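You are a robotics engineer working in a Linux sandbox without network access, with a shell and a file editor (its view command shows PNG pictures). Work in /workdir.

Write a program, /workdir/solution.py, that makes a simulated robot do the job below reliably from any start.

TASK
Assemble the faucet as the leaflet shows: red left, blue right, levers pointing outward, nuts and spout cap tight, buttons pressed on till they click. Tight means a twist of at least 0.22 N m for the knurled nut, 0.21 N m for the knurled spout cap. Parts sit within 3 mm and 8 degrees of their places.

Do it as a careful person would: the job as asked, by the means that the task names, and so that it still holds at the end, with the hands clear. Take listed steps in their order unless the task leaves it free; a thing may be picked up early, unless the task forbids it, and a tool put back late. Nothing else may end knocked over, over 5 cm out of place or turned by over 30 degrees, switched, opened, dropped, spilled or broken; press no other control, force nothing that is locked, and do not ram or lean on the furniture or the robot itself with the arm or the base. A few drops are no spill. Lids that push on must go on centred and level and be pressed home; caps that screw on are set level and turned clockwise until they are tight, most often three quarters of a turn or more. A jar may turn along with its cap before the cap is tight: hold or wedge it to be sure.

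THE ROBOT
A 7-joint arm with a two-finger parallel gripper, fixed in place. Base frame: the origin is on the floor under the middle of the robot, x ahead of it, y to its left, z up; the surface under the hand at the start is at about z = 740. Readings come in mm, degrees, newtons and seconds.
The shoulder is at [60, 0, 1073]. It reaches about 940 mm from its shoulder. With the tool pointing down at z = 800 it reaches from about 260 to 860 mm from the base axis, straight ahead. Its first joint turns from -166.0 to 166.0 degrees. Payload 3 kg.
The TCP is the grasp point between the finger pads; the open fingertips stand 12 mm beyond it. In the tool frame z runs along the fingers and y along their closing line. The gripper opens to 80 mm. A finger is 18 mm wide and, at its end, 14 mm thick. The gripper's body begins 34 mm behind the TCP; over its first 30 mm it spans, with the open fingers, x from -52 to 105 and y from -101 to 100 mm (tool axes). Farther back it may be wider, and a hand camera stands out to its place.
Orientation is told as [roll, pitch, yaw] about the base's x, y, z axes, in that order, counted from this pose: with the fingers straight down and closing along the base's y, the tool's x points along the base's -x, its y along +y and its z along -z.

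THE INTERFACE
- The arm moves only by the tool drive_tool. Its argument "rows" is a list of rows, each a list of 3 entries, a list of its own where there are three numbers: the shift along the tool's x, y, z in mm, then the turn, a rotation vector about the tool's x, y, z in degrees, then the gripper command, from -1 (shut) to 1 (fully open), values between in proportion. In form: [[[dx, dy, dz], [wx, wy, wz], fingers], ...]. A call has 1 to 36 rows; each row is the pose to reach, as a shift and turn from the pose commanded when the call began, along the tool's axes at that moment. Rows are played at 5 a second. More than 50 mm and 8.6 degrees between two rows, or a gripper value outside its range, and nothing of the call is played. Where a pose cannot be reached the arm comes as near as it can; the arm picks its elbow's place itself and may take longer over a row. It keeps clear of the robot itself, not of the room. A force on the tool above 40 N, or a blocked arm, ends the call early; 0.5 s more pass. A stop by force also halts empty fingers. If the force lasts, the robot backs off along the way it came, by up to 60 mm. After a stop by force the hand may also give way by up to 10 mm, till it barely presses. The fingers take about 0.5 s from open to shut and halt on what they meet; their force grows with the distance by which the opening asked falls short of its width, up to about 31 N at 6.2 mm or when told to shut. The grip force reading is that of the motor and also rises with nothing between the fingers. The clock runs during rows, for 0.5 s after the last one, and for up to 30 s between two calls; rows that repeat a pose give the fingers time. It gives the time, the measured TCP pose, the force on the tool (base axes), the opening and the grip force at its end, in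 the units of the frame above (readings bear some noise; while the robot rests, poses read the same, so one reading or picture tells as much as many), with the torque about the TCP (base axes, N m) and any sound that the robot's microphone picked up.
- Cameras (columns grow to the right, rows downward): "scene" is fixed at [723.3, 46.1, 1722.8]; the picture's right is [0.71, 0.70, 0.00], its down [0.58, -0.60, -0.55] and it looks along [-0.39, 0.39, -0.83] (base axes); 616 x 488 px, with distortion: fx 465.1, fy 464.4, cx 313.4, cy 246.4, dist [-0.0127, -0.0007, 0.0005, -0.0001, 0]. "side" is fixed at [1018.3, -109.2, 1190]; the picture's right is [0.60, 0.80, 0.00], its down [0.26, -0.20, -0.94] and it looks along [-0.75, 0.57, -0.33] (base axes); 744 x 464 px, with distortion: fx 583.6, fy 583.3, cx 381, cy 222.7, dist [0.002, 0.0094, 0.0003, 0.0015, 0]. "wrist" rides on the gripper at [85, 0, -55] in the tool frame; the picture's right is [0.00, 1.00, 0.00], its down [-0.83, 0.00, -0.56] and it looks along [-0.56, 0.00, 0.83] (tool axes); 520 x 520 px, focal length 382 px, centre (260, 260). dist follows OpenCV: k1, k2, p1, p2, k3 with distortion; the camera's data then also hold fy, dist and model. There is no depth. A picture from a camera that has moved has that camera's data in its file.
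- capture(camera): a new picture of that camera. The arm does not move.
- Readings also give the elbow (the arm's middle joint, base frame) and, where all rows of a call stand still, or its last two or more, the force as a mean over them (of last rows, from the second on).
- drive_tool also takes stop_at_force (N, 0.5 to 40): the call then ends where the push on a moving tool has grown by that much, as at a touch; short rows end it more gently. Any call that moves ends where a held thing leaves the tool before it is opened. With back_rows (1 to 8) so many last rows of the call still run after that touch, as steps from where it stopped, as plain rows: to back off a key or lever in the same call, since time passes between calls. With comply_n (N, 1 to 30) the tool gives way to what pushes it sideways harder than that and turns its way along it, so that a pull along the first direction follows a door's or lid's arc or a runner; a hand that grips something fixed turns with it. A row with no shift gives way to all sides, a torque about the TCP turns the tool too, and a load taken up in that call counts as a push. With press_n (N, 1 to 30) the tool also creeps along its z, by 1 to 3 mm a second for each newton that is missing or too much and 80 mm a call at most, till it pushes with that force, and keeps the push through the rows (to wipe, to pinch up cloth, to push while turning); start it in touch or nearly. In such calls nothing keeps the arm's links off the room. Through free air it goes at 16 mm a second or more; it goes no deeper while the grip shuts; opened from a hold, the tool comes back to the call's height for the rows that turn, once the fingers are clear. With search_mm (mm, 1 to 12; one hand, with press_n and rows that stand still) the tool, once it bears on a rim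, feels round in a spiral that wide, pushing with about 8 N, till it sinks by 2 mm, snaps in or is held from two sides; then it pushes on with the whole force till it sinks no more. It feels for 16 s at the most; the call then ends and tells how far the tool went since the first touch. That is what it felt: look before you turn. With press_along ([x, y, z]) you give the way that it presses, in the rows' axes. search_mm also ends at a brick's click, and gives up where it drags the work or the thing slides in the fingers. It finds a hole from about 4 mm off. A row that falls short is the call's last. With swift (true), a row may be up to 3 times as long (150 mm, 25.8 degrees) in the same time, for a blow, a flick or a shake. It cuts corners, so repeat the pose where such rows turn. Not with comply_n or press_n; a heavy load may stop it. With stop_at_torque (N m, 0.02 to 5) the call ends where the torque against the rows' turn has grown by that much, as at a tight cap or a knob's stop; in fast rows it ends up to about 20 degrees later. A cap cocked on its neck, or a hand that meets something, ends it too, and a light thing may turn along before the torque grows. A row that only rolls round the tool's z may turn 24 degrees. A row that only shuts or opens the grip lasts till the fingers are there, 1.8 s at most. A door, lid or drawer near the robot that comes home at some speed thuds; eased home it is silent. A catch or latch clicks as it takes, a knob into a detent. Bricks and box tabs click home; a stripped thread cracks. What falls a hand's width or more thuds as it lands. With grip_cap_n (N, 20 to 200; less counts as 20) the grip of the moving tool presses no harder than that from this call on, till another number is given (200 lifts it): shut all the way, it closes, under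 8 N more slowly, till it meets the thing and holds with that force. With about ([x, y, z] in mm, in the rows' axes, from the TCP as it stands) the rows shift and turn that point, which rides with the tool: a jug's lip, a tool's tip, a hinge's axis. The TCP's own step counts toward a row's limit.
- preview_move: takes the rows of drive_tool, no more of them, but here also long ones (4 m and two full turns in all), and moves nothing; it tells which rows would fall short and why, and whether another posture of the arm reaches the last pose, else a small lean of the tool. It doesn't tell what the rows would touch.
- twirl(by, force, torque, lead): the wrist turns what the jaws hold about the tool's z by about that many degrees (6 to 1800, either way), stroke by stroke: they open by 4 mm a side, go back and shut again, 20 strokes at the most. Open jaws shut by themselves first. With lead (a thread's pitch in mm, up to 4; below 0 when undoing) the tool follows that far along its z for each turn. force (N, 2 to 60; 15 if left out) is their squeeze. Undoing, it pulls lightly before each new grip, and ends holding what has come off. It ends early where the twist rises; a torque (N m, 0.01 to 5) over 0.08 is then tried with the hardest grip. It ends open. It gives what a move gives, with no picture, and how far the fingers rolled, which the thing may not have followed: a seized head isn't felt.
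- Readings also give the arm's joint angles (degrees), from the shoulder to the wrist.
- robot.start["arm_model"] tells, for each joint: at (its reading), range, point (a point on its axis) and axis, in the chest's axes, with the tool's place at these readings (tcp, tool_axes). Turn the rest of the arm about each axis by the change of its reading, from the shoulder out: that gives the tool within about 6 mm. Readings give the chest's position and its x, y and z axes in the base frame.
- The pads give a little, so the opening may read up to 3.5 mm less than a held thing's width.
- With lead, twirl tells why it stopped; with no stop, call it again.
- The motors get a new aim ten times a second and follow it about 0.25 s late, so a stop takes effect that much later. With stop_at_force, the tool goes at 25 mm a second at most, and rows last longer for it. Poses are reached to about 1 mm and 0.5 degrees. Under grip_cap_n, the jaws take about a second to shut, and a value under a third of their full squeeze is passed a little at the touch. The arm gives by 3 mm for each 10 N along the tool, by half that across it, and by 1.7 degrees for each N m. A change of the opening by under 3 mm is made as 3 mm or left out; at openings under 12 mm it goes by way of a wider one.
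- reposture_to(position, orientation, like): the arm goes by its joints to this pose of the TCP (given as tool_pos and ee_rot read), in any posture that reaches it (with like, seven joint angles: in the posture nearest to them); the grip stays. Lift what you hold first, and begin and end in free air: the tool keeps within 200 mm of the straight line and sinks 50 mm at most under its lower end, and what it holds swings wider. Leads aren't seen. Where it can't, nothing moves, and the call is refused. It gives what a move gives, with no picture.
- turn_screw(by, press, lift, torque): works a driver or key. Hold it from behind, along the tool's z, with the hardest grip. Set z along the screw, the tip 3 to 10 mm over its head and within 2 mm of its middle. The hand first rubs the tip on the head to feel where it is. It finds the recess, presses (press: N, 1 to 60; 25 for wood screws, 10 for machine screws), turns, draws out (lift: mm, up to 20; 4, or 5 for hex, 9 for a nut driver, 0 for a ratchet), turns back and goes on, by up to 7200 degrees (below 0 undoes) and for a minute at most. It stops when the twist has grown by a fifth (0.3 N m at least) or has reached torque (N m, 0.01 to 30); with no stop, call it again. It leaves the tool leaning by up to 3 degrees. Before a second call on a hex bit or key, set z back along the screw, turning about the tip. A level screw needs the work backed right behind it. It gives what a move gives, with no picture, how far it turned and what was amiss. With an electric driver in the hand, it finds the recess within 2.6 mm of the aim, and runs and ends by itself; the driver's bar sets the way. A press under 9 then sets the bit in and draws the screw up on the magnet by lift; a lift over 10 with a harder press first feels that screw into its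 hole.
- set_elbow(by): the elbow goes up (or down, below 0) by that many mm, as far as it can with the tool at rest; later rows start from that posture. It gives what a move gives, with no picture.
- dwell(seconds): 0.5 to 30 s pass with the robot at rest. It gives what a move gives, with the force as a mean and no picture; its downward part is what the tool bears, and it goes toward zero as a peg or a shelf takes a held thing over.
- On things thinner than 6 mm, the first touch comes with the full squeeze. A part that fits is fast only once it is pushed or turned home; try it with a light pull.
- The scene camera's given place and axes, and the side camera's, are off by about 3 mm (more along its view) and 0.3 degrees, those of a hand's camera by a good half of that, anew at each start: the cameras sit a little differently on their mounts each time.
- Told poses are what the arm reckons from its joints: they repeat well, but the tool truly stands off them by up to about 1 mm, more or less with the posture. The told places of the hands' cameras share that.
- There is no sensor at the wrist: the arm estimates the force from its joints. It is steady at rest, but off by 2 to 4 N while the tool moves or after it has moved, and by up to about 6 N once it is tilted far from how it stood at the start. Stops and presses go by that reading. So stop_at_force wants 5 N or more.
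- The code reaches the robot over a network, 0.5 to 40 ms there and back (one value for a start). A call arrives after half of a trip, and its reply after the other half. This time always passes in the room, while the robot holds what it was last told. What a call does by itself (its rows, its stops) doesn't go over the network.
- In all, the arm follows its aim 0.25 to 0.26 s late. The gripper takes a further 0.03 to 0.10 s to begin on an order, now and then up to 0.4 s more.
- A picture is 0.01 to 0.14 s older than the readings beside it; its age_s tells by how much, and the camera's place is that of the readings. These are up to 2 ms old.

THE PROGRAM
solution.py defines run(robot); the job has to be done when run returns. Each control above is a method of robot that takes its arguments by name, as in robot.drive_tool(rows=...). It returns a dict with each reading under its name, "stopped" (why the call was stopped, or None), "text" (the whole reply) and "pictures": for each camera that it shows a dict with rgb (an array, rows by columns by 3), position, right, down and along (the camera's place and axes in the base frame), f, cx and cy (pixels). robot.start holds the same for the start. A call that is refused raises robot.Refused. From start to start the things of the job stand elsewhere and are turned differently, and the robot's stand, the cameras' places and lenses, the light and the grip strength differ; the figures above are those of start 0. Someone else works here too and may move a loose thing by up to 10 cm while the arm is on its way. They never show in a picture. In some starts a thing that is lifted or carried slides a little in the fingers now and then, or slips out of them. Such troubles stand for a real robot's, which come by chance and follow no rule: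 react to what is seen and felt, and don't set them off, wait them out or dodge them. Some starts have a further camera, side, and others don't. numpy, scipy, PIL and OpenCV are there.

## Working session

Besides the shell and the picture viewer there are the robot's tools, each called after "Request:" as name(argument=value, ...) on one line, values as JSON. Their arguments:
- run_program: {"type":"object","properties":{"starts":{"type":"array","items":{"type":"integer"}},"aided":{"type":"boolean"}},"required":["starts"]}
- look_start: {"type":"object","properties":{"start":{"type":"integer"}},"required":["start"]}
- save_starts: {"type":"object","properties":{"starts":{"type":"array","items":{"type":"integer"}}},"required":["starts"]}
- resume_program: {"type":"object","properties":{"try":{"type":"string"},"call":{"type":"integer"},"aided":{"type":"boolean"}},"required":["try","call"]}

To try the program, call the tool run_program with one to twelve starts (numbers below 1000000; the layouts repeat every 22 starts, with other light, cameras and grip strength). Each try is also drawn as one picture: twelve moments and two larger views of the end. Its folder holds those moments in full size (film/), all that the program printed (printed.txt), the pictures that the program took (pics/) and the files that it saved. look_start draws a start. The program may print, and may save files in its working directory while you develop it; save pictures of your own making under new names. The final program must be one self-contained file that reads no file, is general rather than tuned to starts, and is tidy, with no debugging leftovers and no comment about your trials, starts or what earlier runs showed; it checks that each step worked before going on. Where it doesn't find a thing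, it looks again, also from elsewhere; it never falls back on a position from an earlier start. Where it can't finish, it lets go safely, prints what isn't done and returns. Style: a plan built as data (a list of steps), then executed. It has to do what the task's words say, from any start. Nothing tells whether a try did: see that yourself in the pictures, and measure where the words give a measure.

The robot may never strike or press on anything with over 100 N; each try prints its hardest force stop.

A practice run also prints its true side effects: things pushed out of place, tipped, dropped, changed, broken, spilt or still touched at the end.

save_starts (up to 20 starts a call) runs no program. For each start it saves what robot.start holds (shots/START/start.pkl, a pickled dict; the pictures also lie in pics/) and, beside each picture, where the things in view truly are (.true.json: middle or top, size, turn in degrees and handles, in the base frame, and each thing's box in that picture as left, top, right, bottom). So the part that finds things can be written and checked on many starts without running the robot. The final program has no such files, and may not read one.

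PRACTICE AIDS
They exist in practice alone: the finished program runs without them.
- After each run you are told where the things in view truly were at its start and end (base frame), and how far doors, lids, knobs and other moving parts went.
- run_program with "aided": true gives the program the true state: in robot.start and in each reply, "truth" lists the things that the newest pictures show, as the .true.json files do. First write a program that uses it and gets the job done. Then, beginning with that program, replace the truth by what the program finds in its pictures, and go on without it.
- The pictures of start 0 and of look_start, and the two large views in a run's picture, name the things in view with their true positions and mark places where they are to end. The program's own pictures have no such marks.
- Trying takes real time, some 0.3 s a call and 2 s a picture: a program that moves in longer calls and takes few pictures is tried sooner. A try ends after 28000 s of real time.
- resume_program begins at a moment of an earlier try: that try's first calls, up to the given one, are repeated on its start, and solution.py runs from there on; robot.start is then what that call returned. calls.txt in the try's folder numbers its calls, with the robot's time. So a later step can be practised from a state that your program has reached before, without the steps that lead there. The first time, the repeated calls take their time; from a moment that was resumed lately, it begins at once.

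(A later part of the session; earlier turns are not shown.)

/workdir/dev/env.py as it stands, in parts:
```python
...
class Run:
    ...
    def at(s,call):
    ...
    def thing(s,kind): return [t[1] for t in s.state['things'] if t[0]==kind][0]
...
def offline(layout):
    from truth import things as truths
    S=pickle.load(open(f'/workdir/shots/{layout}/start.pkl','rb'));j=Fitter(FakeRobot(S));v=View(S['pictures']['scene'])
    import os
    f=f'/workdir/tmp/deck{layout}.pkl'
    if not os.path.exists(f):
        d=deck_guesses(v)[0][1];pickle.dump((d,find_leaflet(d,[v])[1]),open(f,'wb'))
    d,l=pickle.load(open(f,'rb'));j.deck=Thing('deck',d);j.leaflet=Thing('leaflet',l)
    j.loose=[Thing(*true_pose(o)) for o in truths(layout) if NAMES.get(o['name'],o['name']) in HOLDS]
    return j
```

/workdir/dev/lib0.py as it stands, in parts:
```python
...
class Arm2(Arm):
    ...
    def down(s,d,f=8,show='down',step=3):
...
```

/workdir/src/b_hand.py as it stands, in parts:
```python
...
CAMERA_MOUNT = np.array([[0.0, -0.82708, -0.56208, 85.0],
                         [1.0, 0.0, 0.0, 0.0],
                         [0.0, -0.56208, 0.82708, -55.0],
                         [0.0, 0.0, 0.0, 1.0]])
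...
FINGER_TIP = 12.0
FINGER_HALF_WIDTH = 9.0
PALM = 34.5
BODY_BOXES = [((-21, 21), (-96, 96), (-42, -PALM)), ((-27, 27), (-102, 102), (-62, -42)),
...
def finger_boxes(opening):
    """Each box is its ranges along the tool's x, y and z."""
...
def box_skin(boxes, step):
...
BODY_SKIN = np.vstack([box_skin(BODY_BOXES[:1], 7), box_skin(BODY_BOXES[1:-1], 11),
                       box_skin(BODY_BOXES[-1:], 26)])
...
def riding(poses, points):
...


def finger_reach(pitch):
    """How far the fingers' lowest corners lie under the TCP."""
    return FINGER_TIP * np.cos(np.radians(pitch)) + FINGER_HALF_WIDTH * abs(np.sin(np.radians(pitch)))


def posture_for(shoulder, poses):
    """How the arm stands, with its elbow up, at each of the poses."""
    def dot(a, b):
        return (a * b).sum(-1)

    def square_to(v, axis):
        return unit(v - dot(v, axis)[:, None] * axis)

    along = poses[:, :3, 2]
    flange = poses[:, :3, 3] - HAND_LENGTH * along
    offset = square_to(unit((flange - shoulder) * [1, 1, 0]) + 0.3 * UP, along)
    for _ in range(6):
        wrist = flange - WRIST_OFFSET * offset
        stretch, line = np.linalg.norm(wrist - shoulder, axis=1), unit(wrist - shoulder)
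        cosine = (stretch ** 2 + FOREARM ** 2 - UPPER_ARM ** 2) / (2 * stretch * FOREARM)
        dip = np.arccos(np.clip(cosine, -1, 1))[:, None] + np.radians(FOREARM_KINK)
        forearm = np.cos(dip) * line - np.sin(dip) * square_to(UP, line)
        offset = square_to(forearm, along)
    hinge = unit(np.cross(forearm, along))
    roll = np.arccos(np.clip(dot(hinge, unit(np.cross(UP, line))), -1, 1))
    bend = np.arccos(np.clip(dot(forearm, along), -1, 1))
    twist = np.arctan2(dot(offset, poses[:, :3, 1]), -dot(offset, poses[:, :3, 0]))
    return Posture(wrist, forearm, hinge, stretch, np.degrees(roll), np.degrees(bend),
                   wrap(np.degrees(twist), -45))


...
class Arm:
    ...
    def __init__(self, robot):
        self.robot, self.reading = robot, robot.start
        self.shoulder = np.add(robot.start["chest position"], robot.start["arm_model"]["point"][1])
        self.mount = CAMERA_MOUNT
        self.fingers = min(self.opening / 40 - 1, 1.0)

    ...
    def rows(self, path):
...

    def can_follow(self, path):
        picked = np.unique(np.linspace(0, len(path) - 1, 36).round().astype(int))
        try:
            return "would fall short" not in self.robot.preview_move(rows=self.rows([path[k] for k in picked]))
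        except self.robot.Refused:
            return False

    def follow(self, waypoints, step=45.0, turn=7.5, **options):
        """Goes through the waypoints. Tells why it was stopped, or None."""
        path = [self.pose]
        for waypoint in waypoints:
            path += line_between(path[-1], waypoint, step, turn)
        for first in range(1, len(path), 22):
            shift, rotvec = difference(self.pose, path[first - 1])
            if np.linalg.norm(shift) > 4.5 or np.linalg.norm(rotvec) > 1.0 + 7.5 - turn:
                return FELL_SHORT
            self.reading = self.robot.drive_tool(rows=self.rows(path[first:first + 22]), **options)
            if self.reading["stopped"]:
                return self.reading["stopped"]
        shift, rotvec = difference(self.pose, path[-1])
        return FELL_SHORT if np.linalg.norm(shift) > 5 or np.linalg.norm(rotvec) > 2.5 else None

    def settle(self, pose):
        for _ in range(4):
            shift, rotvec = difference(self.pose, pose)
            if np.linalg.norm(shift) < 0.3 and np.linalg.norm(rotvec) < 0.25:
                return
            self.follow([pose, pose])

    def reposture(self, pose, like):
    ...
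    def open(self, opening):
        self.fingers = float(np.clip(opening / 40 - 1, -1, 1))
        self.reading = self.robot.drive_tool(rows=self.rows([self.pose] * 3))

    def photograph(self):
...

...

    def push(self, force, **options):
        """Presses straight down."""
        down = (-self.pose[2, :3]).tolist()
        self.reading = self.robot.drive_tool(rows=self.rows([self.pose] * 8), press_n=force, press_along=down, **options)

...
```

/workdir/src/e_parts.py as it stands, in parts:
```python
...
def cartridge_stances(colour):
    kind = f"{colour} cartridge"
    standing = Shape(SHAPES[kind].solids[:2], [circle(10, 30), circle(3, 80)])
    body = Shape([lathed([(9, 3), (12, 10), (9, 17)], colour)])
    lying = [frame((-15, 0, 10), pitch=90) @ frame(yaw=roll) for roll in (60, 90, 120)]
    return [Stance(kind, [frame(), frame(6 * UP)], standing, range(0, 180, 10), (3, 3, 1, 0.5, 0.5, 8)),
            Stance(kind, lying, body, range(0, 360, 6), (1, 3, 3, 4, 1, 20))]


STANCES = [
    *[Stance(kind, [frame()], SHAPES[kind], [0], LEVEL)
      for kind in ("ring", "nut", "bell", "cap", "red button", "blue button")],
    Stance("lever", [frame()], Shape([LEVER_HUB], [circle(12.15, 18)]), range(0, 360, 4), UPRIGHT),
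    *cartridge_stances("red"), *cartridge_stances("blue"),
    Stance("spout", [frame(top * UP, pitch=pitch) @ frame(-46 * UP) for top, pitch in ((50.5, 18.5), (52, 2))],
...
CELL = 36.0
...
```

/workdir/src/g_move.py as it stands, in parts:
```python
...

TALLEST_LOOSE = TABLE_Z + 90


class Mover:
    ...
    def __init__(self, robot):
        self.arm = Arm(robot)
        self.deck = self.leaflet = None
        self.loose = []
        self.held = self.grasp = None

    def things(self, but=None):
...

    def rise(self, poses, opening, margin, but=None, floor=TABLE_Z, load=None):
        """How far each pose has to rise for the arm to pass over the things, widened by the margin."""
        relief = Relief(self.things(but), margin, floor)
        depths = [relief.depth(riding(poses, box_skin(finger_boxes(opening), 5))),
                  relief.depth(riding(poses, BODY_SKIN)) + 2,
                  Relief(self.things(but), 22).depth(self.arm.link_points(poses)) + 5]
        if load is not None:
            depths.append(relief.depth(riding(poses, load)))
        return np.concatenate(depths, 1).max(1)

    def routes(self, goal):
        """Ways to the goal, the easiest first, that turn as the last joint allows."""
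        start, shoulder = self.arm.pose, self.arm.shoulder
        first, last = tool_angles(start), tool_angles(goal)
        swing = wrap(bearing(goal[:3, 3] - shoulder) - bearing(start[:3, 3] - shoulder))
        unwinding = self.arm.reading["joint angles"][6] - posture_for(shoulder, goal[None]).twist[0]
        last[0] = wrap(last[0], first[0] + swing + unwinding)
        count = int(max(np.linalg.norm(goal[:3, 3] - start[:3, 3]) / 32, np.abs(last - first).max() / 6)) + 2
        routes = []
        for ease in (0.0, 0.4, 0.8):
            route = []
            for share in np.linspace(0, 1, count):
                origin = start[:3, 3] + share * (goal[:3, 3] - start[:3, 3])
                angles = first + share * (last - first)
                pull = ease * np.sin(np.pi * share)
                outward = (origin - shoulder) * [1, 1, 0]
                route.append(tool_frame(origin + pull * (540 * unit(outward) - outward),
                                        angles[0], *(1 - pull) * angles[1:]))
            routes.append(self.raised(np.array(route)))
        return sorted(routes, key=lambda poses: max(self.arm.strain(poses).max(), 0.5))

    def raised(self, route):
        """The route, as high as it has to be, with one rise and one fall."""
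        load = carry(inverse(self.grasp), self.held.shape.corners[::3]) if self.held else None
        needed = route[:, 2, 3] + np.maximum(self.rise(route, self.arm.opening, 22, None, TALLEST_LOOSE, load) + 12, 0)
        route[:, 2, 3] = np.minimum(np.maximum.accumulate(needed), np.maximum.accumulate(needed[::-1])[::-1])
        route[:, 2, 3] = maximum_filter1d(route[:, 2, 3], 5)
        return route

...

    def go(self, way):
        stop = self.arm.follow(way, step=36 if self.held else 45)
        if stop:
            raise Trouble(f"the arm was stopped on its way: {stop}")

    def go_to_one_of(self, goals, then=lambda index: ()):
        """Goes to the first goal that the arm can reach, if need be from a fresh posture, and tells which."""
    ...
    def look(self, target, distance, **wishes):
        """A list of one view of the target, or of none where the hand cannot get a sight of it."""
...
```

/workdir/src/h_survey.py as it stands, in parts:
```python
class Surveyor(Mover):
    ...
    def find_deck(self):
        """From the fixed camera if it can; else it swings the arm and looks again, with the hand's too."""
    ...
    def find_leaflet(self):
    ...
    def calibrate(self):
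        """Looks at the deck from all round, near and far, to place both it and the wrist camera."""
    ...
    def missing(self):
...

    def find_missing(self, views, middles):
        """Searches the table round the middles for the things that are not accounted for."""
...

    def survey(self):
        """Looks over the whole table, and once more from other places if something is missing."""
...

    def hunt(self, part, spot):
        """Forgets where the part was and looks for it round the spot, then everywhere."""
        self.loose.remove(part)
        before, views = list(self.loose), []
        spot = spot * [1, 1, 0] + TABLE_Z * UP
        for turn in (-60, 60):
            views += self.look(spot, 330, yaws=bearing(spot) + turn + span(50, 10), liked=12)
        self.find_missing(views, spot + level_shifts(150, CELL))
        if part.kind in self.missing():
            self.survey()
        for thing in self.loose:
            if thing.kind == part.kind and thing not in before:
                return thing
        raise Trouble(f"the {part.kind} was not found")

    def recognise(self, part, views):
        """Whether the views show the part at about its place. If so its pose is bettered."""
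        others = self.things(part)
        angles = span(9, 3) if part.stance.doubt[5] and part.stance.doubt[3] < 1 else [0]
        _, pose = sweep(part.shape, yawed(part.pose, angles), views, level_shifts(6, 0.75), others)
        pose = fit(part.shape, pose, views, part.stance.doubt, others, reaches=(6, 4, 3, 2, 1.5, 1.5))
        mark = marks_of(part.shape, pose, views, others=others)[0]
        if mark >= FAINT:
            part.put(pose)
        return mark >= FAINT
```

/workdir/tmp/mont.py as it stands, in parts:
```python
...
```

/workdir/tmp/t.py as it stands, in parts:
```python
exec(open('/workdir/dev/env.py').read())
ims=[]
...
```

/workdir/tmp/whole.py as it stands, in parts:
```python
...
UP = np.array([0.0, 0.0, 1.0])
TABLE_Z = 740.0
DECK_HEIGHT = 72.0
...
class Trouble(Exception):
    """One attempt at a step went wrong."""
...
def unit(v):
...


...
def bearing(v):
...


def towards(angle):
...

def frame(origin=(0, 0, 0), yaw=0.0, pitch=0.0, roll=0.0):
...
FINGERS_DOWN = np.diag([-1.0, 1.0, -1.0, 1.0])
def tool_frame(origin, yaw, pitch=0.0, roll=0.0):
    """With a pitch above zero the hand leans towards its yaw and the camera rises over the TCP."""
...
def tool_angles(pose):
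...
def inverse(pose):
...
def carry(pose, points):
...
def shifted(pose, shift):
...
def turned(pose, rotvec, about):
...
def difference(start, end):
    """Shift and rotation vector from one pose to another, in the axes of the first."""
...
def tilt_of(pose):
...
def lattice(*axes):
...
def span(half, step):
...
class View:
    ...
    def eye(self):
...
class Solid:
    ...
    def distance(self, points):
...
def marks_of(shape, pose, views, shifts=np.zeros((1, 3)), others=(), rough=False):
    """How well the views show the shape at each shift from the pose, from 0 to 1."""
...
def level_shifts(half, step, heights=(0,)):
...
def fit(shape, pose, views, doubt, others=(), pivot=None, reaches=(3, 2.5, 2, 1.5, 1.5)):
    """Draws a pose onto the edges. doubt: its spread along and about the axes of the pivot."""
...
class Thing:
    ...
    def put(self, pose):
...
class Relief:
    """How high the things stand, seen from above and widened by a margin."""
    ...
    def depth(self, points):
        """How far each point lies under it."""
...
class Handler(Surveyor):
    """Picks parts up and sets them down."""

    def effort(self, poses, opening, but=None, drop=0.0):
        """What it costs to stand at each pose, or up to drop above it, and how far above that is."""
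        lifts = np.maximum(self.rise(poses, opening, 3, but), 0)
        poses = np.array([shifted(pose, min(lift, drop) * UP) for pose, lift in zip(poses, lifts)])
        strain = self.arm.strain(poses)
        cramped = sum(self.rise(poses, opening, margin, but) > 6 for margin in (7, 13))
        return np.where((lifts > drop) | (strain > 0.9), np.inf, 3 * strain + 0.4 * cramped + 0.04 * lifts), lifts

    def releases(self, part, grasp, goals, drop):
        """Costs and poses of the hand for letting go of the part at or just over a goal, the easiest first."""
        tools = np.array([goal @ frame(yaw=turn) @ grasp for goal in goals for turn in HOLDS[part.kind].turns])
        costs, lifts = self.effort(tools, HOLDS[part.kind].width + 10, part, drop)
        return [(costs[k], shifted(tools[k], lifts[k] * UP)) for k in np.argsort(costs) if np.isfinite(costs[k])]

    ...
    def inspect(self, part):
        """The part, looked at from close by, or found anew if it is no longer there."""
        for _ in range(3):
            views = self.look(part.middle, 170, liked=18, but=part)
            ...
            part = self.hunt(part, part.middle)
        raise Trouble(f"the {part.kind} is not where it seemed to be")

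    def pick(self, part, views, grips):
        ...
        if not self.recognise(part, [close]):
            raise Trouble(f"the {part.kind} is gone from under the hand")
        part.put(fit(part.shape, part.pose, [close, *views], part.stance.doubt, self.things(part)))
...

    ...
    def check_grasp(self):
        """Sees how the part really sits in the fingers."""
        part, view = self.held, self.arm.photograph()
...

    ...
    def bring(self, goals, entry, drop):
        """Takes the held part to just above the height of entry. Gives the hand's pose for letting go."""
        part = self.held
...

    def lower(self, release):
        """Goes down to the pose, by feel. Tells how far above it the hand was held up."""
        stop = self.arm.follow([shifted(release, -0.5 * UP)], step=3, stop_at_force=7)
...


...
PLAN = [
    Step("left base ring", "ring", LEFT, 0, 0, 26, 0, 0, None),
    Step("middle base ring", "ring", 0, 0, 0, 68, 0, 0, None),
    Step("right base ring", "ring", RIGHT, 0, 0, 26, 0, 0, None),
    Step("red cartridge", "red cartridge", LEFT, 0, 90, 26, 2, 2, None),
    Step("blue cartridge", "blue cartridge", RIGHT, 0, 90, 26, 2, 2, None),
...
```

View /workdir/tmp/a.png

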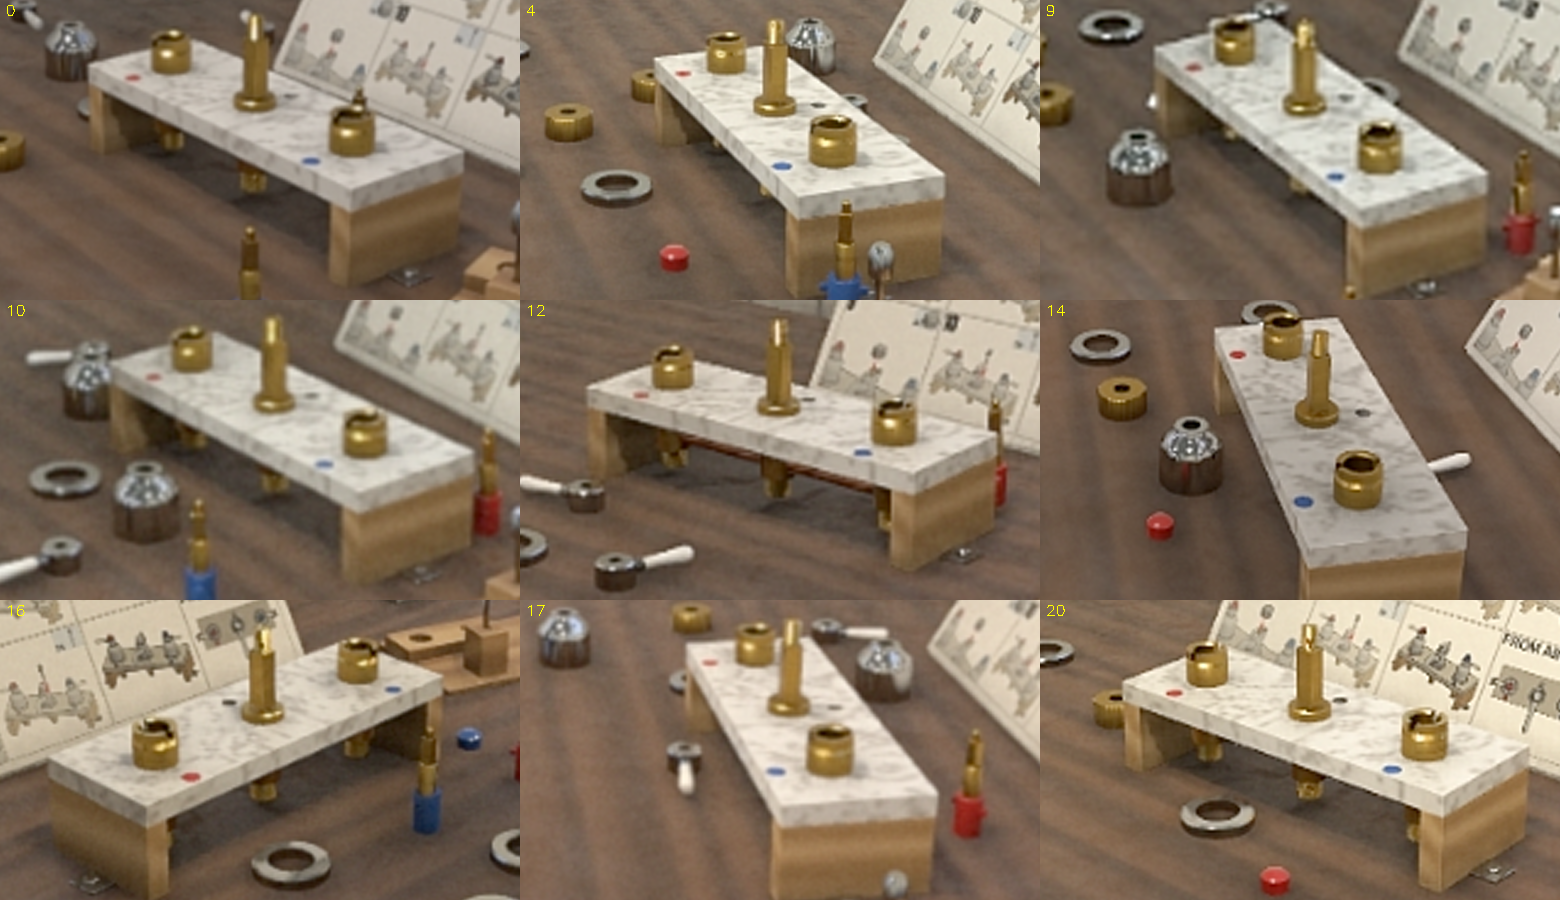

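```bash
cd /workdir; cat > src/i_grasp.py <<'E'
# ------------------------------------------------------------------------------------- grasping

# A way to take a part: the TCP and the two ends of the line that the pads touch, as (x, z) in the
# part's frame; the hand's yaws there and its rolls about that line; the width between the pads; a cost.
Pinch = namedtuple("Pinch", "at line yaws rolls width cost")


def upright_pinch(z, low, high, width, yaws=(0,), cost=0.0, x=0.0):
    return Pinch((x, z), ((x, low), (x, high)), yaws, [0], width, cost)


CARTRIDGE_PINCHES = [upright_pinch(67, 52, 72, 8, (0, 90)), upright_pinch(50, 31, 52, 12.5, range(0, 180, 15), 1.0)]
PINCHES = {
    "ring": [upright_pinch(4.5, 0.5, 7.6, 54)],
    "nut": [upright_pinch(20, 1, 19, 41)],
    "bell": [upright_pinch(26, 1, 24, 48.5)],
    "lever": [upright_pinch(15, 1, 16.7, 27, (0, 180)),
              upright_pinch(15, 1, 16.7, 27, [yaw + more for yaw in (0, 180) for more in span(52, 13) if more], 0.3),
              upright_pinch(14, 8, 14, 72, (90, 270), 1.2, x=22.5)],
    "spout": [Pinch((31, 31), ((24, 25.6), (38, 31)), (0, 180), (0, -12, 12, -24, 24), 17, 0.0)],
    "cap": [upright_pinch(13, 1, 13, 30)],
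    "rod": [upright_pinch(83, 74, 83, 14)],
    "red cartridge": CARTRIDGE_PINCHES, "blue cartridge": CARTRIDGE_PINCHES,
    "red button": [upright_pinch(6, 1, 9.7, 19)], "blue button": [upright_pinch(6, 1, 9.7, 19)],
}
SLACK, FINGER_GAP = 12.0, 1.2

Grip = namedtuple("Grip", "cost tool grasp width pull")


def symmetries(kind):
    """The turns that leave a part looking the same."""
    step = 360 if kind in ("lever", "spout") else 180 if "cartridge" in kind else 10
    return np.array([frame(yaw=yaw) for yaw in range(0, 360, step)])


def grips_on(part):
    """Ways to take the part as it lies, in groups that hold it alike."""
    turned_poses = part.pose @ symmetries(part.kind)
    for pinch in PINCHES[part.kind]:
        ends = np.array([[x, 0, z] for x, z in pinch.line])
        line = np.linspace(*ends, 20)
        for yaw, pitch, roll, aside in lattice(pinch.yaws, range(-180, 180, 5), pinch.rolls, (0, -3.5, 3.5)):
            grasp = tool_frame(np.array([pinch.at[0], 0, pinch.at[1]]) + aside * towards(yaw), yaw, pitch)
            grasp = turned(grasp, roll * unit(ends[1] - ends[0]), ends[0])
            tools = turned_poses @ grasp
            tools = tools[(tools[:, 2, 2] < -0.38) & (abs(tools[:, 2, 1]) < 0.06 + abs(roll) / 50)]
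            if not len(tools):
                continue
            tips = riding(tools, lattice(*finger_boxes(pinch.width + SLACK)[0]) * [[[1, 1, 1]], [[1, -1, 1]]])
            lift = max(part.low[2] + FINGER_GAP - tips[..., 2].min(), 0)
            grasp = grasp @ frame(lift * tools[0, 2, :3])
            x, _, z = carry(inverse(grasp), line).T
            touch = np.mean((abs(x) < 8.5) & (z > -7) & (z < 11.7)) * np.linalg.norm(ends[1] - ends[0])
            if touch >= 3.4:
                lean = np.degrees(np.arccos(-tools[0, 2, 2]))
                cost = pinch.cost + lean / 70 + abs(roll) / 30 + abs(aside) / 8 + 2 / touch
                yield Grip(cost, tools + frame(lift * UP) - np.eye(4), grasp, pinch.width, np.zeros(3))


def fouls(shape, grasp, width):
    """Whether more than the pads would touch the part."""
    points = carry(grasp, np.vstack([box_skin(finger_boxes(width + 2.5), 2.5), BODY_SKIN + 1.5 * UP]))
    points = points[np.linalg.norm(points - shape.middle, axis=1) < shape.radius + 1]
    return any((solid.distance(points) < 0.4).any() for solid in shape.solids)
E
python3 - <<'E'
import os;os.chdir('/workdir')
def sub(f,a,b):
    s=open(f).read(); assert a in s,(f,a); open(f,'w').write(s.replace(a,b))
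sub('src/i_grasp.py','''riding(tools, lattice(*finger_boxes(pinch.width + SLACK)[0]) * [[[1, 1, 1]], [[1, -1, 1]]])''','''riding(tools, corners)''')
sub('src/i_grasp.py','''        line = np.linspace(*ends, 20)
''','''        line = np.linspace(*ends, 20)
        corners = np.vstack([lattice(*box) for box in finger_boxes(pinch.width + SLACK)])
''')
s=open('src/b_hand.py').read();i=s.index('def finger_reach');j=s.index('def posture_for');open('src/b_hand.py','w').write(s[:i]+s[j:])
sub('src/b_hand.py','FINGER_HALF_WIDTH = 9.0\n','')
sub('src/b_hand.py','''    def settle(self, pose):
        for _ in range(4):
            shift, rotvec = difference(self.pose, pose)
            if np.linalg.norm(shift) < 0.3 and np.linalg.norm(rotvec) < 0.25:
                return
            self.follow([pose, pose])
''','''    def settle(self, pose, within=0.5):
        for _ in range(4):
            shift, rotvec = difference(self.pose, pose)
            if np.linalg.norm(shift) < within and np.linalg.norm(rotvec) < 0.6:
                return
            self.follow([pose, pose])
''')
# all readings go through one place, so that sounds are kept
s=open('src/b_hand.py').read()
s=s.replace("self.reading = self.robot.drive_tool(rows=self.rows(path[first:first + 22]), **options)\n            if self.reading[\"stopped\"]:","if self.drive(path[first:first + 22], **options):")
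s=s.replace("self.reading = self.robot.drive_tool(rows=self.rows([self.pose] * 3))","self.drive([self.pose] * 3)")
s=s.replace('''        down = (-self.pose[2, :3]).tolist()
        self.reading = self.robot.drive_tool(rows=self.rows([self.pose] * 8), press_n=force, press_along=down, **options)''','''        return self.drive(path or [self.pose] * 8, press_n=force, press_along=(-self.pose[2, :3]).tolist(), **options)''').replace("def push(self, force, **options)","def push(self, force, path=None, **options)")
s=s.replace('''    def can_follow(''','''    def drive(self, path, **options):
        self.reading = self.robot.drive_tool(rows=self.rows(path), **options)
        self.heard += str(self.reading.get("heard") or "")
        return self.reading["stopped"]

    def can_follow(''')
s=s.replace("        self.mount = CAMERA_MOUNT\n","        self.mount, self.heard = CAMERA_MOUNT, \"\"\n")
open('src/b_hand.py','w').write(s)
sub('src/g_move.py','''    def rise(self, poses, opening, margin, but=None, floor=TABLE_Z, load=None):
        """How far each pose has to rise for the arm to pass over the things, widened by the margin."""
        relief = Relief(self.things(but), margin, floor)
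        depths = [relief.depth(riding(poses, box_skin(finger_boxes(opening), 5))),
''','''    def rise(self, poses, opening, margin, but=None, floor=TABLE_Z, load=None, tucked=False):
        """How far each pose has to rise for the arm to pass over the things, widened by the margin.

        Tucked fingers may be under the rim of the deck."""
        relief = Relief(self.things(but), margin, floor)
        fingers = riding(poses, box_skin(finger_boxes(opening), 5))
        x, y, z = np.moveaxis(carry(inverse(self.deck.pose), fingers), -1, 0) if tucked else (0, 0, 0)
        beneath = (abs(x) < 130) & (abs(y) > 22) & (abs(y - 6) < 53 + margin) & (z < -20)
        depths = [np.where(beneath, -1, relief.depth(fingers)),
''')
sub('src/g_move.py',"self.held = self.grasp = None","self.held = self.grip = None")
sub('src/g_move.py',"inverse(self.grasp)","inverse(self.grip.grasp)")
sub('src/e_parts.py','''    lying = [frame((-15, 0, 10), pitch=90) @ frame(yaw=roll) for roll in (60, 90, 120)]''','''    lying = [frame((-15, 0, 10), pitch=90) @ frame(yaw=90)]''')
sub('src/e_parts.py',"(1, 3, 3, 4, 1, 20)","(3, 0.3, 3, 0.5, 4, 0)")
s=open('src/h_survey.py').read();i=s.index('    def hunt');j=s.index('    def recognise')
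s=s[:i]+'''    def hunt(self, part):
        """Looks for the part round where it last was, then everywhere."""
        self.loose.remove(part)
        before, views = list(self.loose), []
        spot = part.middle * [1, 1, 0] + TABLE_Z * UP
        for turn in (-60, 60):
            views += self.look(spot, 330, yaws=bearing(spot) + turn + span(50, 10), liked=12)
        self.find_missing(views, spot + level_shifts(150, CELL))
        if part.kind in self.missing():
            self.survey()
        found = [thing for thing in self.loose if thing.kind == part.kind and thing not in before]
        self.loose = [thing for thing in self.loose if thing not in found[:1]] + [part]
        if not found:
            raise Trouble(f"the {part.kind} was not found")
        part.stance = found[0].stance
        part.put(found[0].pose)

'''+s[j:]
open('src/h_survey.py','w').write(s)
E
cat > src/j_handle.py <<'E'
class Handler(Surveyor):
    """Picks parts up and sets them down."""

    def effort(self, poses, opening, but=None, drop=0.0, tucked=False):
        """What it costs to stand at each pose, or up to drop above it, and how far above that is."""
        lifts = np.maximum(self.rise(poses, opening, 3, but, tucked=tucked), 0)
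        costs = np.full(len(poses), np.inf)
        free = lifts <= drop
        if free.any():
            poses = np.array([shifted(pose, lift * UP) for pose, lift in zip(poses[free], lifts[free])])
            strain = self.arm.strain(poses)
            cramped = sum(self.rise(poses, opening, margin, but, tucked=tucked) > 6 for margin in (7, 13))
            costs[free] = np.where(strain > MOST_STRAIN, np.inf, 3 * strain + 0.4 * cramped + 0.04 * lifts[free])
        return costs, lifts

    def releases(self, part, grip, goals, drop):
        """Costs and poses of the hand for letting go of the part at or just over a goal, the easiest first."""
        tools = np.concatenate([goal @ symmetries(part.kind) @ grip.grasp for goal in goals])
        tools = tools[tools[:, 2, 2] < -0.3]
        costs, lifts = self.effort(tools, grip.width + 8, part, drop) if len(tools) else ([], [])
        return [(costs[k], shifted(tools[k], lifts[k] * UP)) for k in np.argsort(costs) if np.isfinite(costs[k])]

    def approaches(self, part, group):
        """The grips of a group that are in the clear: from above, or from the side under the deck's rim."""
        opening, deck = group.width + SLACK, Relief([self.deck], 2, 0)
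        corners = carry(part.pose, part.shape.corners)
        tools = group.tool[self.arm.strain(group.tool) <= MOST_STRAIN]
        near = part.low[2] < TABLE_Z + 5 and Relief([self.deck], 20, 0).depth(corners).max() > 0
        for reach in (0, 30, -30)[:3 if near else 1] if len(tools) else ():
            pulls = reach * unit(np.cross(tools[:, :3, 1], UP))
            costs = self.effort(tools, opening, part, tucked=bool(reach))[0]
            costs += abs(posture_for(self.arm.shoulder, tools).twist - self.arm.reading["joint angles"][6]) / 600
            for k in [k for k in np.argsort(costs) if np.isfinite(costs[k])][:4]:
                way = np.array([shifted(tools[k], share * pulls[k]) for share in (1, 0.5)])
                if near and deck.depth(corners + pulls[k]).max() > 0:
                    continue
                if not reach or (self.rise(way[:1], opening, 2)[0] <= 0 and
                                 self.rise(way, opening, 2, tucked=True).max() <= 0):
                    yield group._replace(cost=group.cost + costs[k] + abs(reach) / 50, tool=tools[k], pull=pulls[k])

    def grips_for(self, part, goals, drop):
        """Unlike grips with which the part can be both taken and put at a goal, the easiest first."""
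        groups = [(group.cost + 3 * self.arm.strain(group.tool).min(), group) for group in grips_on(part)]
        found = []
        for least, group in sorted(groups, key=by_mark):
            if least > min((grip.cost for grip in found), default=np.inf) + (0.3 if len(found) > 8 else 1.5):
                break
            grips = list(self.approaches(part, group))
            if grips and not fouls(part.shape, group.grasp, group.width):
                for cost, _ in self.releases(part, group, goals, drop)[:1]:
                    found += [grip._replace(cost=grip.cost + cost) for grip in grips]
        chosen = []
        for grip in sorted(found, key=by_mark):
            if len(chosen) < 8 and all(np.linalg.norm(difference(grip.tool, other.tool)[1]) > 9 for other in chosen):
                chosen.append(grip)
        return chosen

    def inspect(self, part):
        """Views of the part from close by; it is looked for if it is no longer there."""
        for _ in range(3):
            views = self.look(part.middle, 170, liked=18, but=part)
            if not views or self.recognise(part, views):
                return views
            self.hunt(part)
        raise Trouble(f"the {part.kind} is not where it seemed to be")

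    def pick(self, part, views, grips):
        """Takes the part with the first of the grips that the arm can reach. Tells whether there was one."""
        arm = self.arm
        hovers = [shifted(grip.tool, grip.pull + max(part.high[2] + 30 - grip.tool[2, 3], 42) * UP) for grip in grips]
        index = self.go_to_one_of(hovers, lambda index: [grips[index].tool])
        if index is None:
            return False
        grip, before = grips[index], part.pose
        opening = min(grip.width + SLACK, 80)
        arm.open(max(opening, 50))
        close = arm.photograph()
        if not self.recognise(part, [close]):
            raise Trouble(f"the {part.kind} is gone from under the hand")
        if np.linalg.norm(part.pose[:3, 3] - before[:3, 3]) > 4:
            raise Trouble(f"the {part.kind} has moved")
        part.put(fit(part.shape, part.pose, [close, *views], part.stance.doubt, self.things(part)))
        tool = part.pose @ inverse(before) @ grip.tool
        arm.fingers = opening / 40 - 1
        self.go([shifted(tool, grip.pull + (max(part.high[2] - tool[2, 3], 0) + 17) * UP)] * 2)
        stop = arm.follow([shifted(tool, grip.pull), tool], step=4, stop_at_force=8)
        if stop and np.linalg.norm(arm.pose[:3, 3] - tool[:3, 3]) > 2.5:
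            raise Trouble(f"the fingers met something on their way to the {part.kind}")
        if not stop:
            arm.settle(tool, 0.8)
        arm.open(0)
        self.held, self.grip = part, grip
        self.feel_load()
        self.go([shifted(arm.pose, step) for step in (4 * UP, grip.pull + 6 * UP, grip.pull + 25 * UP)], step=12)
        self.go([shifted(arm.pose, 25 * UP)])
        return True

    def feel_load(self):
        if not -4 < self.arm.opening - self.grip.width < 2.5:
            raise Trouble(f"the fingers stand at {self.arm.opening:.0f} mm, so they do not hold the {self.held.kind}")

    def check_grasp(self):
        """Sees how the part really sits in the fingers."""
        part, view = self.held, self.arm.photograph()
        self.feel_load()
        pose = fit(part.shape, view.tool @ inverse(self.grip.grasp), [view], (1.5, 0.4, 1.5, 0.3, 3, 0.3),
                   pivot=view.tool, reaches=(8, 6, 4, 3, 2, 2))
        self.grip = self.grip._replace(grasp=inverse(pose) @ view.tool)
        return marks_of(part.shape, pose, [view])[0]

    def held_pose(self, tool=None):
        return (self.arm.pose if tool is None else tool) @ inverse(self.grip.grasp)

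    def let_go(self):
        arm = self.arm
        self.held.put(self.held_pose())
        self.held = None
        arm.open(self.grip.width + 8)
        self.go([shifted(arm.pose, 10 * UP), shifted(arm.pose, 40 * UP)])

    def bring(self, goals, entry, drop):
        """Takes the held part to just above the height of entry. Gives the hand's pose for letting go."""
        part = self.held
        releases = [pose for _, pose in self.releases(part, self.grip, goals, drop)[:6]]
        heights = [entry - carry(self.held_pose(pose), part.shape.corners)[:, 2].min() for pose in releases]
        index = self.go_to_one_of([shifted(pose, (height + 14) * UP) for pose, height in zip(releases, heights)],
                                  lambda index: [releases[index]])
        if index is None:
            raise Trouble(f"the {part.kind} cannot be put there as it is held")
        meant = self.held_pose(releases[index])
        self.check_grasp()
        release = meant @ self.grip.grasp
        self.arm.settle(shifted(release, (heights[index] + 4) * UP))
        return release

    def lower(self, release):
        """Goes down to the pose, by feel. Tells how far above it the hand was held up."""
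        stop = self.arm.follow([shifted(release, -0.5 * UP)], step=3, stop_at_force=7)
        self.feel_load()
        return self.arm.pose[2, 3] - release[2, 3] if stop else 0.0

    def free_spots(self, part):
        """Open places on the table, between the things that stand on it, at an easy reach."""
        spots = carry(self.deck.pose, lattice(span(450, 25), span(250, 25), [-DECK_HEIGHT]))
        spots = spots[[cv2.pointPolygonTest(self.work_area, tuple(spot[:2]), True) > 25 for spot in spots]]
        room = sum(Relief(self.things(part), margin).depth(spots) < 1 for margin in (45, 70, 100, 130))
        cost = abs(np.linalg.norm((spots - self.arm.shoulder)[:, :2], axis=1) - 560) / 60 - room
        chosen = []
        for k in np.argsort(cost):
            if room[k] and len(chosen) < 3 and all(np.linalg.norm(spots[k] - spot) > 80 for spot in chosen):
                chosen.append(spots[k])
        return chosen

    def resting_poses(self, part, stance):
        """Poses for the part in that stance at the open places, clear of the other things."""
        yaws = [0] if len(stance.yaws) == 1 else range(0, 360, 45)
        poses = [frame(spot, yaw) @ stance.poses[0] for spot in self.free_spots(part) for yaw in yaws]
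        relief = Relief(self.things(part), 15, 0)
        return [pose for pose in poses if relief.depth(carry(pose, part.shape.corners)).max() < 0]

    def put_down(self, goals, stance):
        part = self.held
        self.lower(self.bring(goals, TABLE_Z, 2.0))
        self.let_go()
        part.stance = stance
E
python3 - <<'E'
import os;os.chdir('/workdir')
def sub(f,a,b):
    s=open(f).read(); assert a in s,(f,a); open(f,'w').write(s.replace(a,b))
sub('src/g_move.py','''    def go(self, way):
        stop = self.arm.follow(way, step=36 if self.held else 45)''','''    def go(self, way, step=45.0):
        stop = self.arm.follow(way, step=min(step, 36) if self.held else step)''')
sub('src/g_move.py','TALLEST_LOOSE = TABLE_Z + 90\n','TALLEST_LOOSE = TABLE_Z + 90\nMOST_STRAIN = 1.8\n')
sub('src/g_move.py','self.deck = self.leaflet = None','self.deck = self.leaflet = self.work_area = None')
sub('src/h_survey.py','''    def hunt(self''','''    def take_stock(self):
        self.find_deck()
        self.find_leaflet()
        self.calibrate()
        self.survey()
        middles = np.array([thing.middle[:2] for thing in self.things()], np.float32)
        self.work_area = cv2.convexHull(middles)

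    def hunt(self''')
s=open('dev/env.py').read()
s=s.replace("    return j\n","    j.work_area=cv2.convexHull(np.array([t.middle[:2] for t in j.things()],np.float32))\n    for t in j.loose: t.stance=[s for s in STANCES if s.kind==t.kind][int(tilt_of(t.pose)>60)]\n    return j\n")
open('dev/env.py','w').write(s)
E
cat > dev/t_feas.py <<'E'
exec(open('/workdir/dev/env.py').read())
for L in map(int,sys.argv[1:]):
    j=offline(L);out=[];t=time.time()
    for step in PLAN:
        seat,drop=j.seat(step,step.rest),float(np.clip(step.entry-step.rest-20,0.5,25))
        parts=[p for p in j.loose if p.kind==step.kind and not p.seated]
        if not parts:
            p=Thing(step.kind,j.seat(step,step.home));p.seated=True;j.loose.append(p);continue
        p=min(parts,key=lambda p:np.linalg.norm(p.middle-seat[:3,3]))
        g=j.grips_for(p,[seat],drop);tag=''
        if not g or g[0].cost>4.5:
            g2=j.grips_for(p,j.resting_poses(p,p.stance),2);tag=f"STAGE({g[0].cost if g else np.inf:.1f}) ";g=g2
        if tag or g[0].cost>2.5:
            if g:
                a=tool_angles(inverse(j.deck.pose)@g[0].tool)
                out.append(f"{tag}{step.name} c{g[0].cost:.1f} s{j.arm.strain(g[0].tool[None])[0]:.1f} {a.round().astype(int)} w{g[0].width:.0f}{' pull' if g[0].pull.any() else ''}")
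            else: out.append(f"NONE {step.name}")
        p.put(j.seat(step,step.home));p.seated=True
    print(L,round(time.time()-t),' | '.join(out),flush=True)
E
(OMP_NUM_THREADS=1 python3 dev/t_feas.py $(seq 0 10) > tmp/o1 2>&1 & OMP_NUM_THREADS=1 python3 dev/t_feas.py $(seq 11 21) > tmp/o2 2>&1; wait); cat tmp/o1 tmp/o2
```

```text
Traceback (most recent call last):
  File "/workdir/dev/t_feas.py", line 3, in <module>
    j=offline(L);out=[];t=time.time()
  File "<string>", line 62, in offline
NameError: name 'HOLDS' is not defined
Traceback (most recent call last):
  File "/workdir/dev/t_feas.py", line 3, in <module>
    j=offline(L);out=[];t=time.time()
  File "<string>", line 62, in offline
NameError: name 'HOLDS' is not defined
```

```bash
cd /workdir; sed -i 's/in HOLDS\]/in PINCHES]/' dev/env.py; (OMP_NUM_THREADS=1 timeout 550 python3 dev/t_feas.py $(seq 0 10) > tmp/o1 2>&1 & OMP_NUM_THREADS=1 timeout 550 python3 dev/t_feas.py $(seq 11 21) > tmp/o2 2>&1; wait); cat tmp/o1 tmp/o2
```

```text
/workdir/tmp/whole.py:1180: RuntimeWarning: invalid value encountered in arccos
  lean = np.degrees(np.arccos(-tools[0, 2, 2]))
0 22 red cartridge c2.7 s0.0 [98  5  0] w12 | left lever c2.6 s0.6 [15  0  0] w27 | right lever c3.9 s1.0 [-16  15   0] w27 | spout c4.1 s0.3 [78 -1  0] w17
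1 16 right lever c4.2 s0.7 [-114   40    0] w27
2 18 
3 18 
4 20 red button c2.8 s0.8 [ 81 -15   0] w19 | spout c2.8 s0.1 [148 -19 -13] w17
5 28 STAGE(5.0) left bell cover c4.7 s1.3 [113 -30   0] w48 | spout c2.8 s0.0 [72 -5 23] w17
6 19 
7 18 
8 19 left lever c3.3 s0.3 [86 10  0] w72
9 14 left bell cover c3.6 s0.8 [100 -15   0] w48
10 18 left base ring c2.9 s0.4 [-150   45    0] w54 | right bell cover c2.8 s0.6 [84 -5  0] w48
11 15 
12 15 middle base ring c4.0 s0.8 [107 -25   0] w54 | left lever c3.2 s0.3 [-141   45    0] w27
13 17 
14 38 left bell cover c3.3 s0.6 [ 92 -15   0] w48 | STAGE(5.1) left lever c2.7 s0.4 [-88 -25   0] w27
15 14 
16 45 left base ring c4.1 s0.8 [-102   20    0] w54 | NONE left lever
17 45 NONE left lever | spout c2.8 s0.2 [ 78 -14  23] w17
/workdir/tmp/whole.py:1180: RuntimeWarning: invalid value encountered in arccos
  lean = np.degrees(np.arccos(-tools[0, 2, 2]))
18 18 left nut c2.7 s0.2 [-150   30    0] w41
19 15 right base ring c2.6 s0.6 [140 -25   0] w54
20 26 STAGE(6.2) left base ring c6.2 s1.3 [-88  20   0] w54 pull
21 17 spout c2.6 s0.2 [ 68 -10  23] w17
```

```bash
cd /workdir; python3 - <<'E'
import os;os.chdir('/workdir')
def sub(f,a,b):
    s=open(f).read(); assert a in s,(f,a); open(f,'w').write(s.replace(a,b))
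s=open('src/i_grasp.py').read()
i=s.index('def grips_on');j=s.index('def fouls')
s=s[:i]+'''def grips_on(part):
    """Ways to take the part as it lies, in groups that hold it alike."""
    turned_poses = part.pose @ symmetries(part.kind)
    for pinch in PINCHES[part.kind]:
        ends = np.array([[x, 0, z] for x, z in pinch.line])
        line, opening = np.linspace(*ends, 20), min(pinch.width + SLACK, 80)
        corners = np.vstack([lattice(*box) for box in finger_boxes(opening)])
        for yaw, pitch, roll in lattice(pinch.yaws, range(-180, 180, 5), pinch.rolls):
            grasp = turned(tool_frame((pinch.at[0], 0, pinch.at[1]), yaw, pitch), roll * unit(ends[1] - ends[0]), ends[0])
            tools = turned_poses @ grasp
            poses = turned_poses[(tools[:, 2, 2] < -0.38) & (abs(tools[:, 2, 1]) < 0.06 + abs(roll) / 50)]
            if not len(poses):
                continue
            tool = poses[0] @ grasp
            lift = max(part.low[2] + FINGER_GAP - carry(tool, corners)[:, 2].min(), 0)
            for aside in (0, -3.5, 3.5, -6.5, 6.5):
                moved = grasp @ frame((lift * UP + aside * unit(np.cross(tool[:3, 1], UP))) @ tool[:3, :3])
                x, _, z = carry(inverse(moved), line).T
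                touch = np.mean((abs(x) < 8.5) & (z > -7) & (z < 11.7)) * np.linalg.norm(ends[1] - ends[0])
                if touch >= 3.4:
                    cost = tilt_of(tool @ FINGERS_DOWN) / 70 + abs(roll) / 30 + (aside / 5) ** 2 + 2 / touch
                    yield Grip(pinch.cost + cost, poses @ moved, moved, pinch.width, opening, np.zeros(3))


'''+s[j:]
s=s.replace('"cost tool grasp width pull"','"cost tool grasp width opening pull"').replace("span(52, 13)","span(66, 6)")
open('src/i_grasp.py','w').write(s)
sub('src/j_handle.py','opening, deck = group.width + SLACK,','opening, deck = group.opening,')
sub('src/j_handle.py','''        opening = min(grip.width + SLACK, 80)
        arm.open(max(opening, 50))''','''        arm.open(max(grip.opening, 50))''')
sub('src/j_handle.py','arm.fingers = opening / 40 - 1','arm.fingers = grip.opening / 40 - 1')
sub('src/g_move.py','MOST_STRAIN = 1.8','MOST_STRAIN = 2.8')
E
(OMP_NUM_THREADS=1 timeout 550 python3 dev/t_feas.py 16 14 > tmp/o1 2>&1 & OMP_NUM_THREADS=1 timeout 550 python3 dev/t_feas.py 17 20 > tmp/o2 2>&1; wait); cat tmp/o1 tmp/o2
```

```text
16 117 left base ring c4.1 s0.8 [-102   20    0] w54 | NONE left lever
14 128 left bell cover c3.3 s0.6 [ 92 -15   0] w48 | STAGE(5.3) left lever c2.5 s0.3 [-93 -25   0] w27
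17 138 NONE left lever | spout c2.9 s0.2 [ 78 -14  23] w17
20 54 STAGE(6.2) left base ring c6.2 s1.3 [-88  20   0] w54 pull
```

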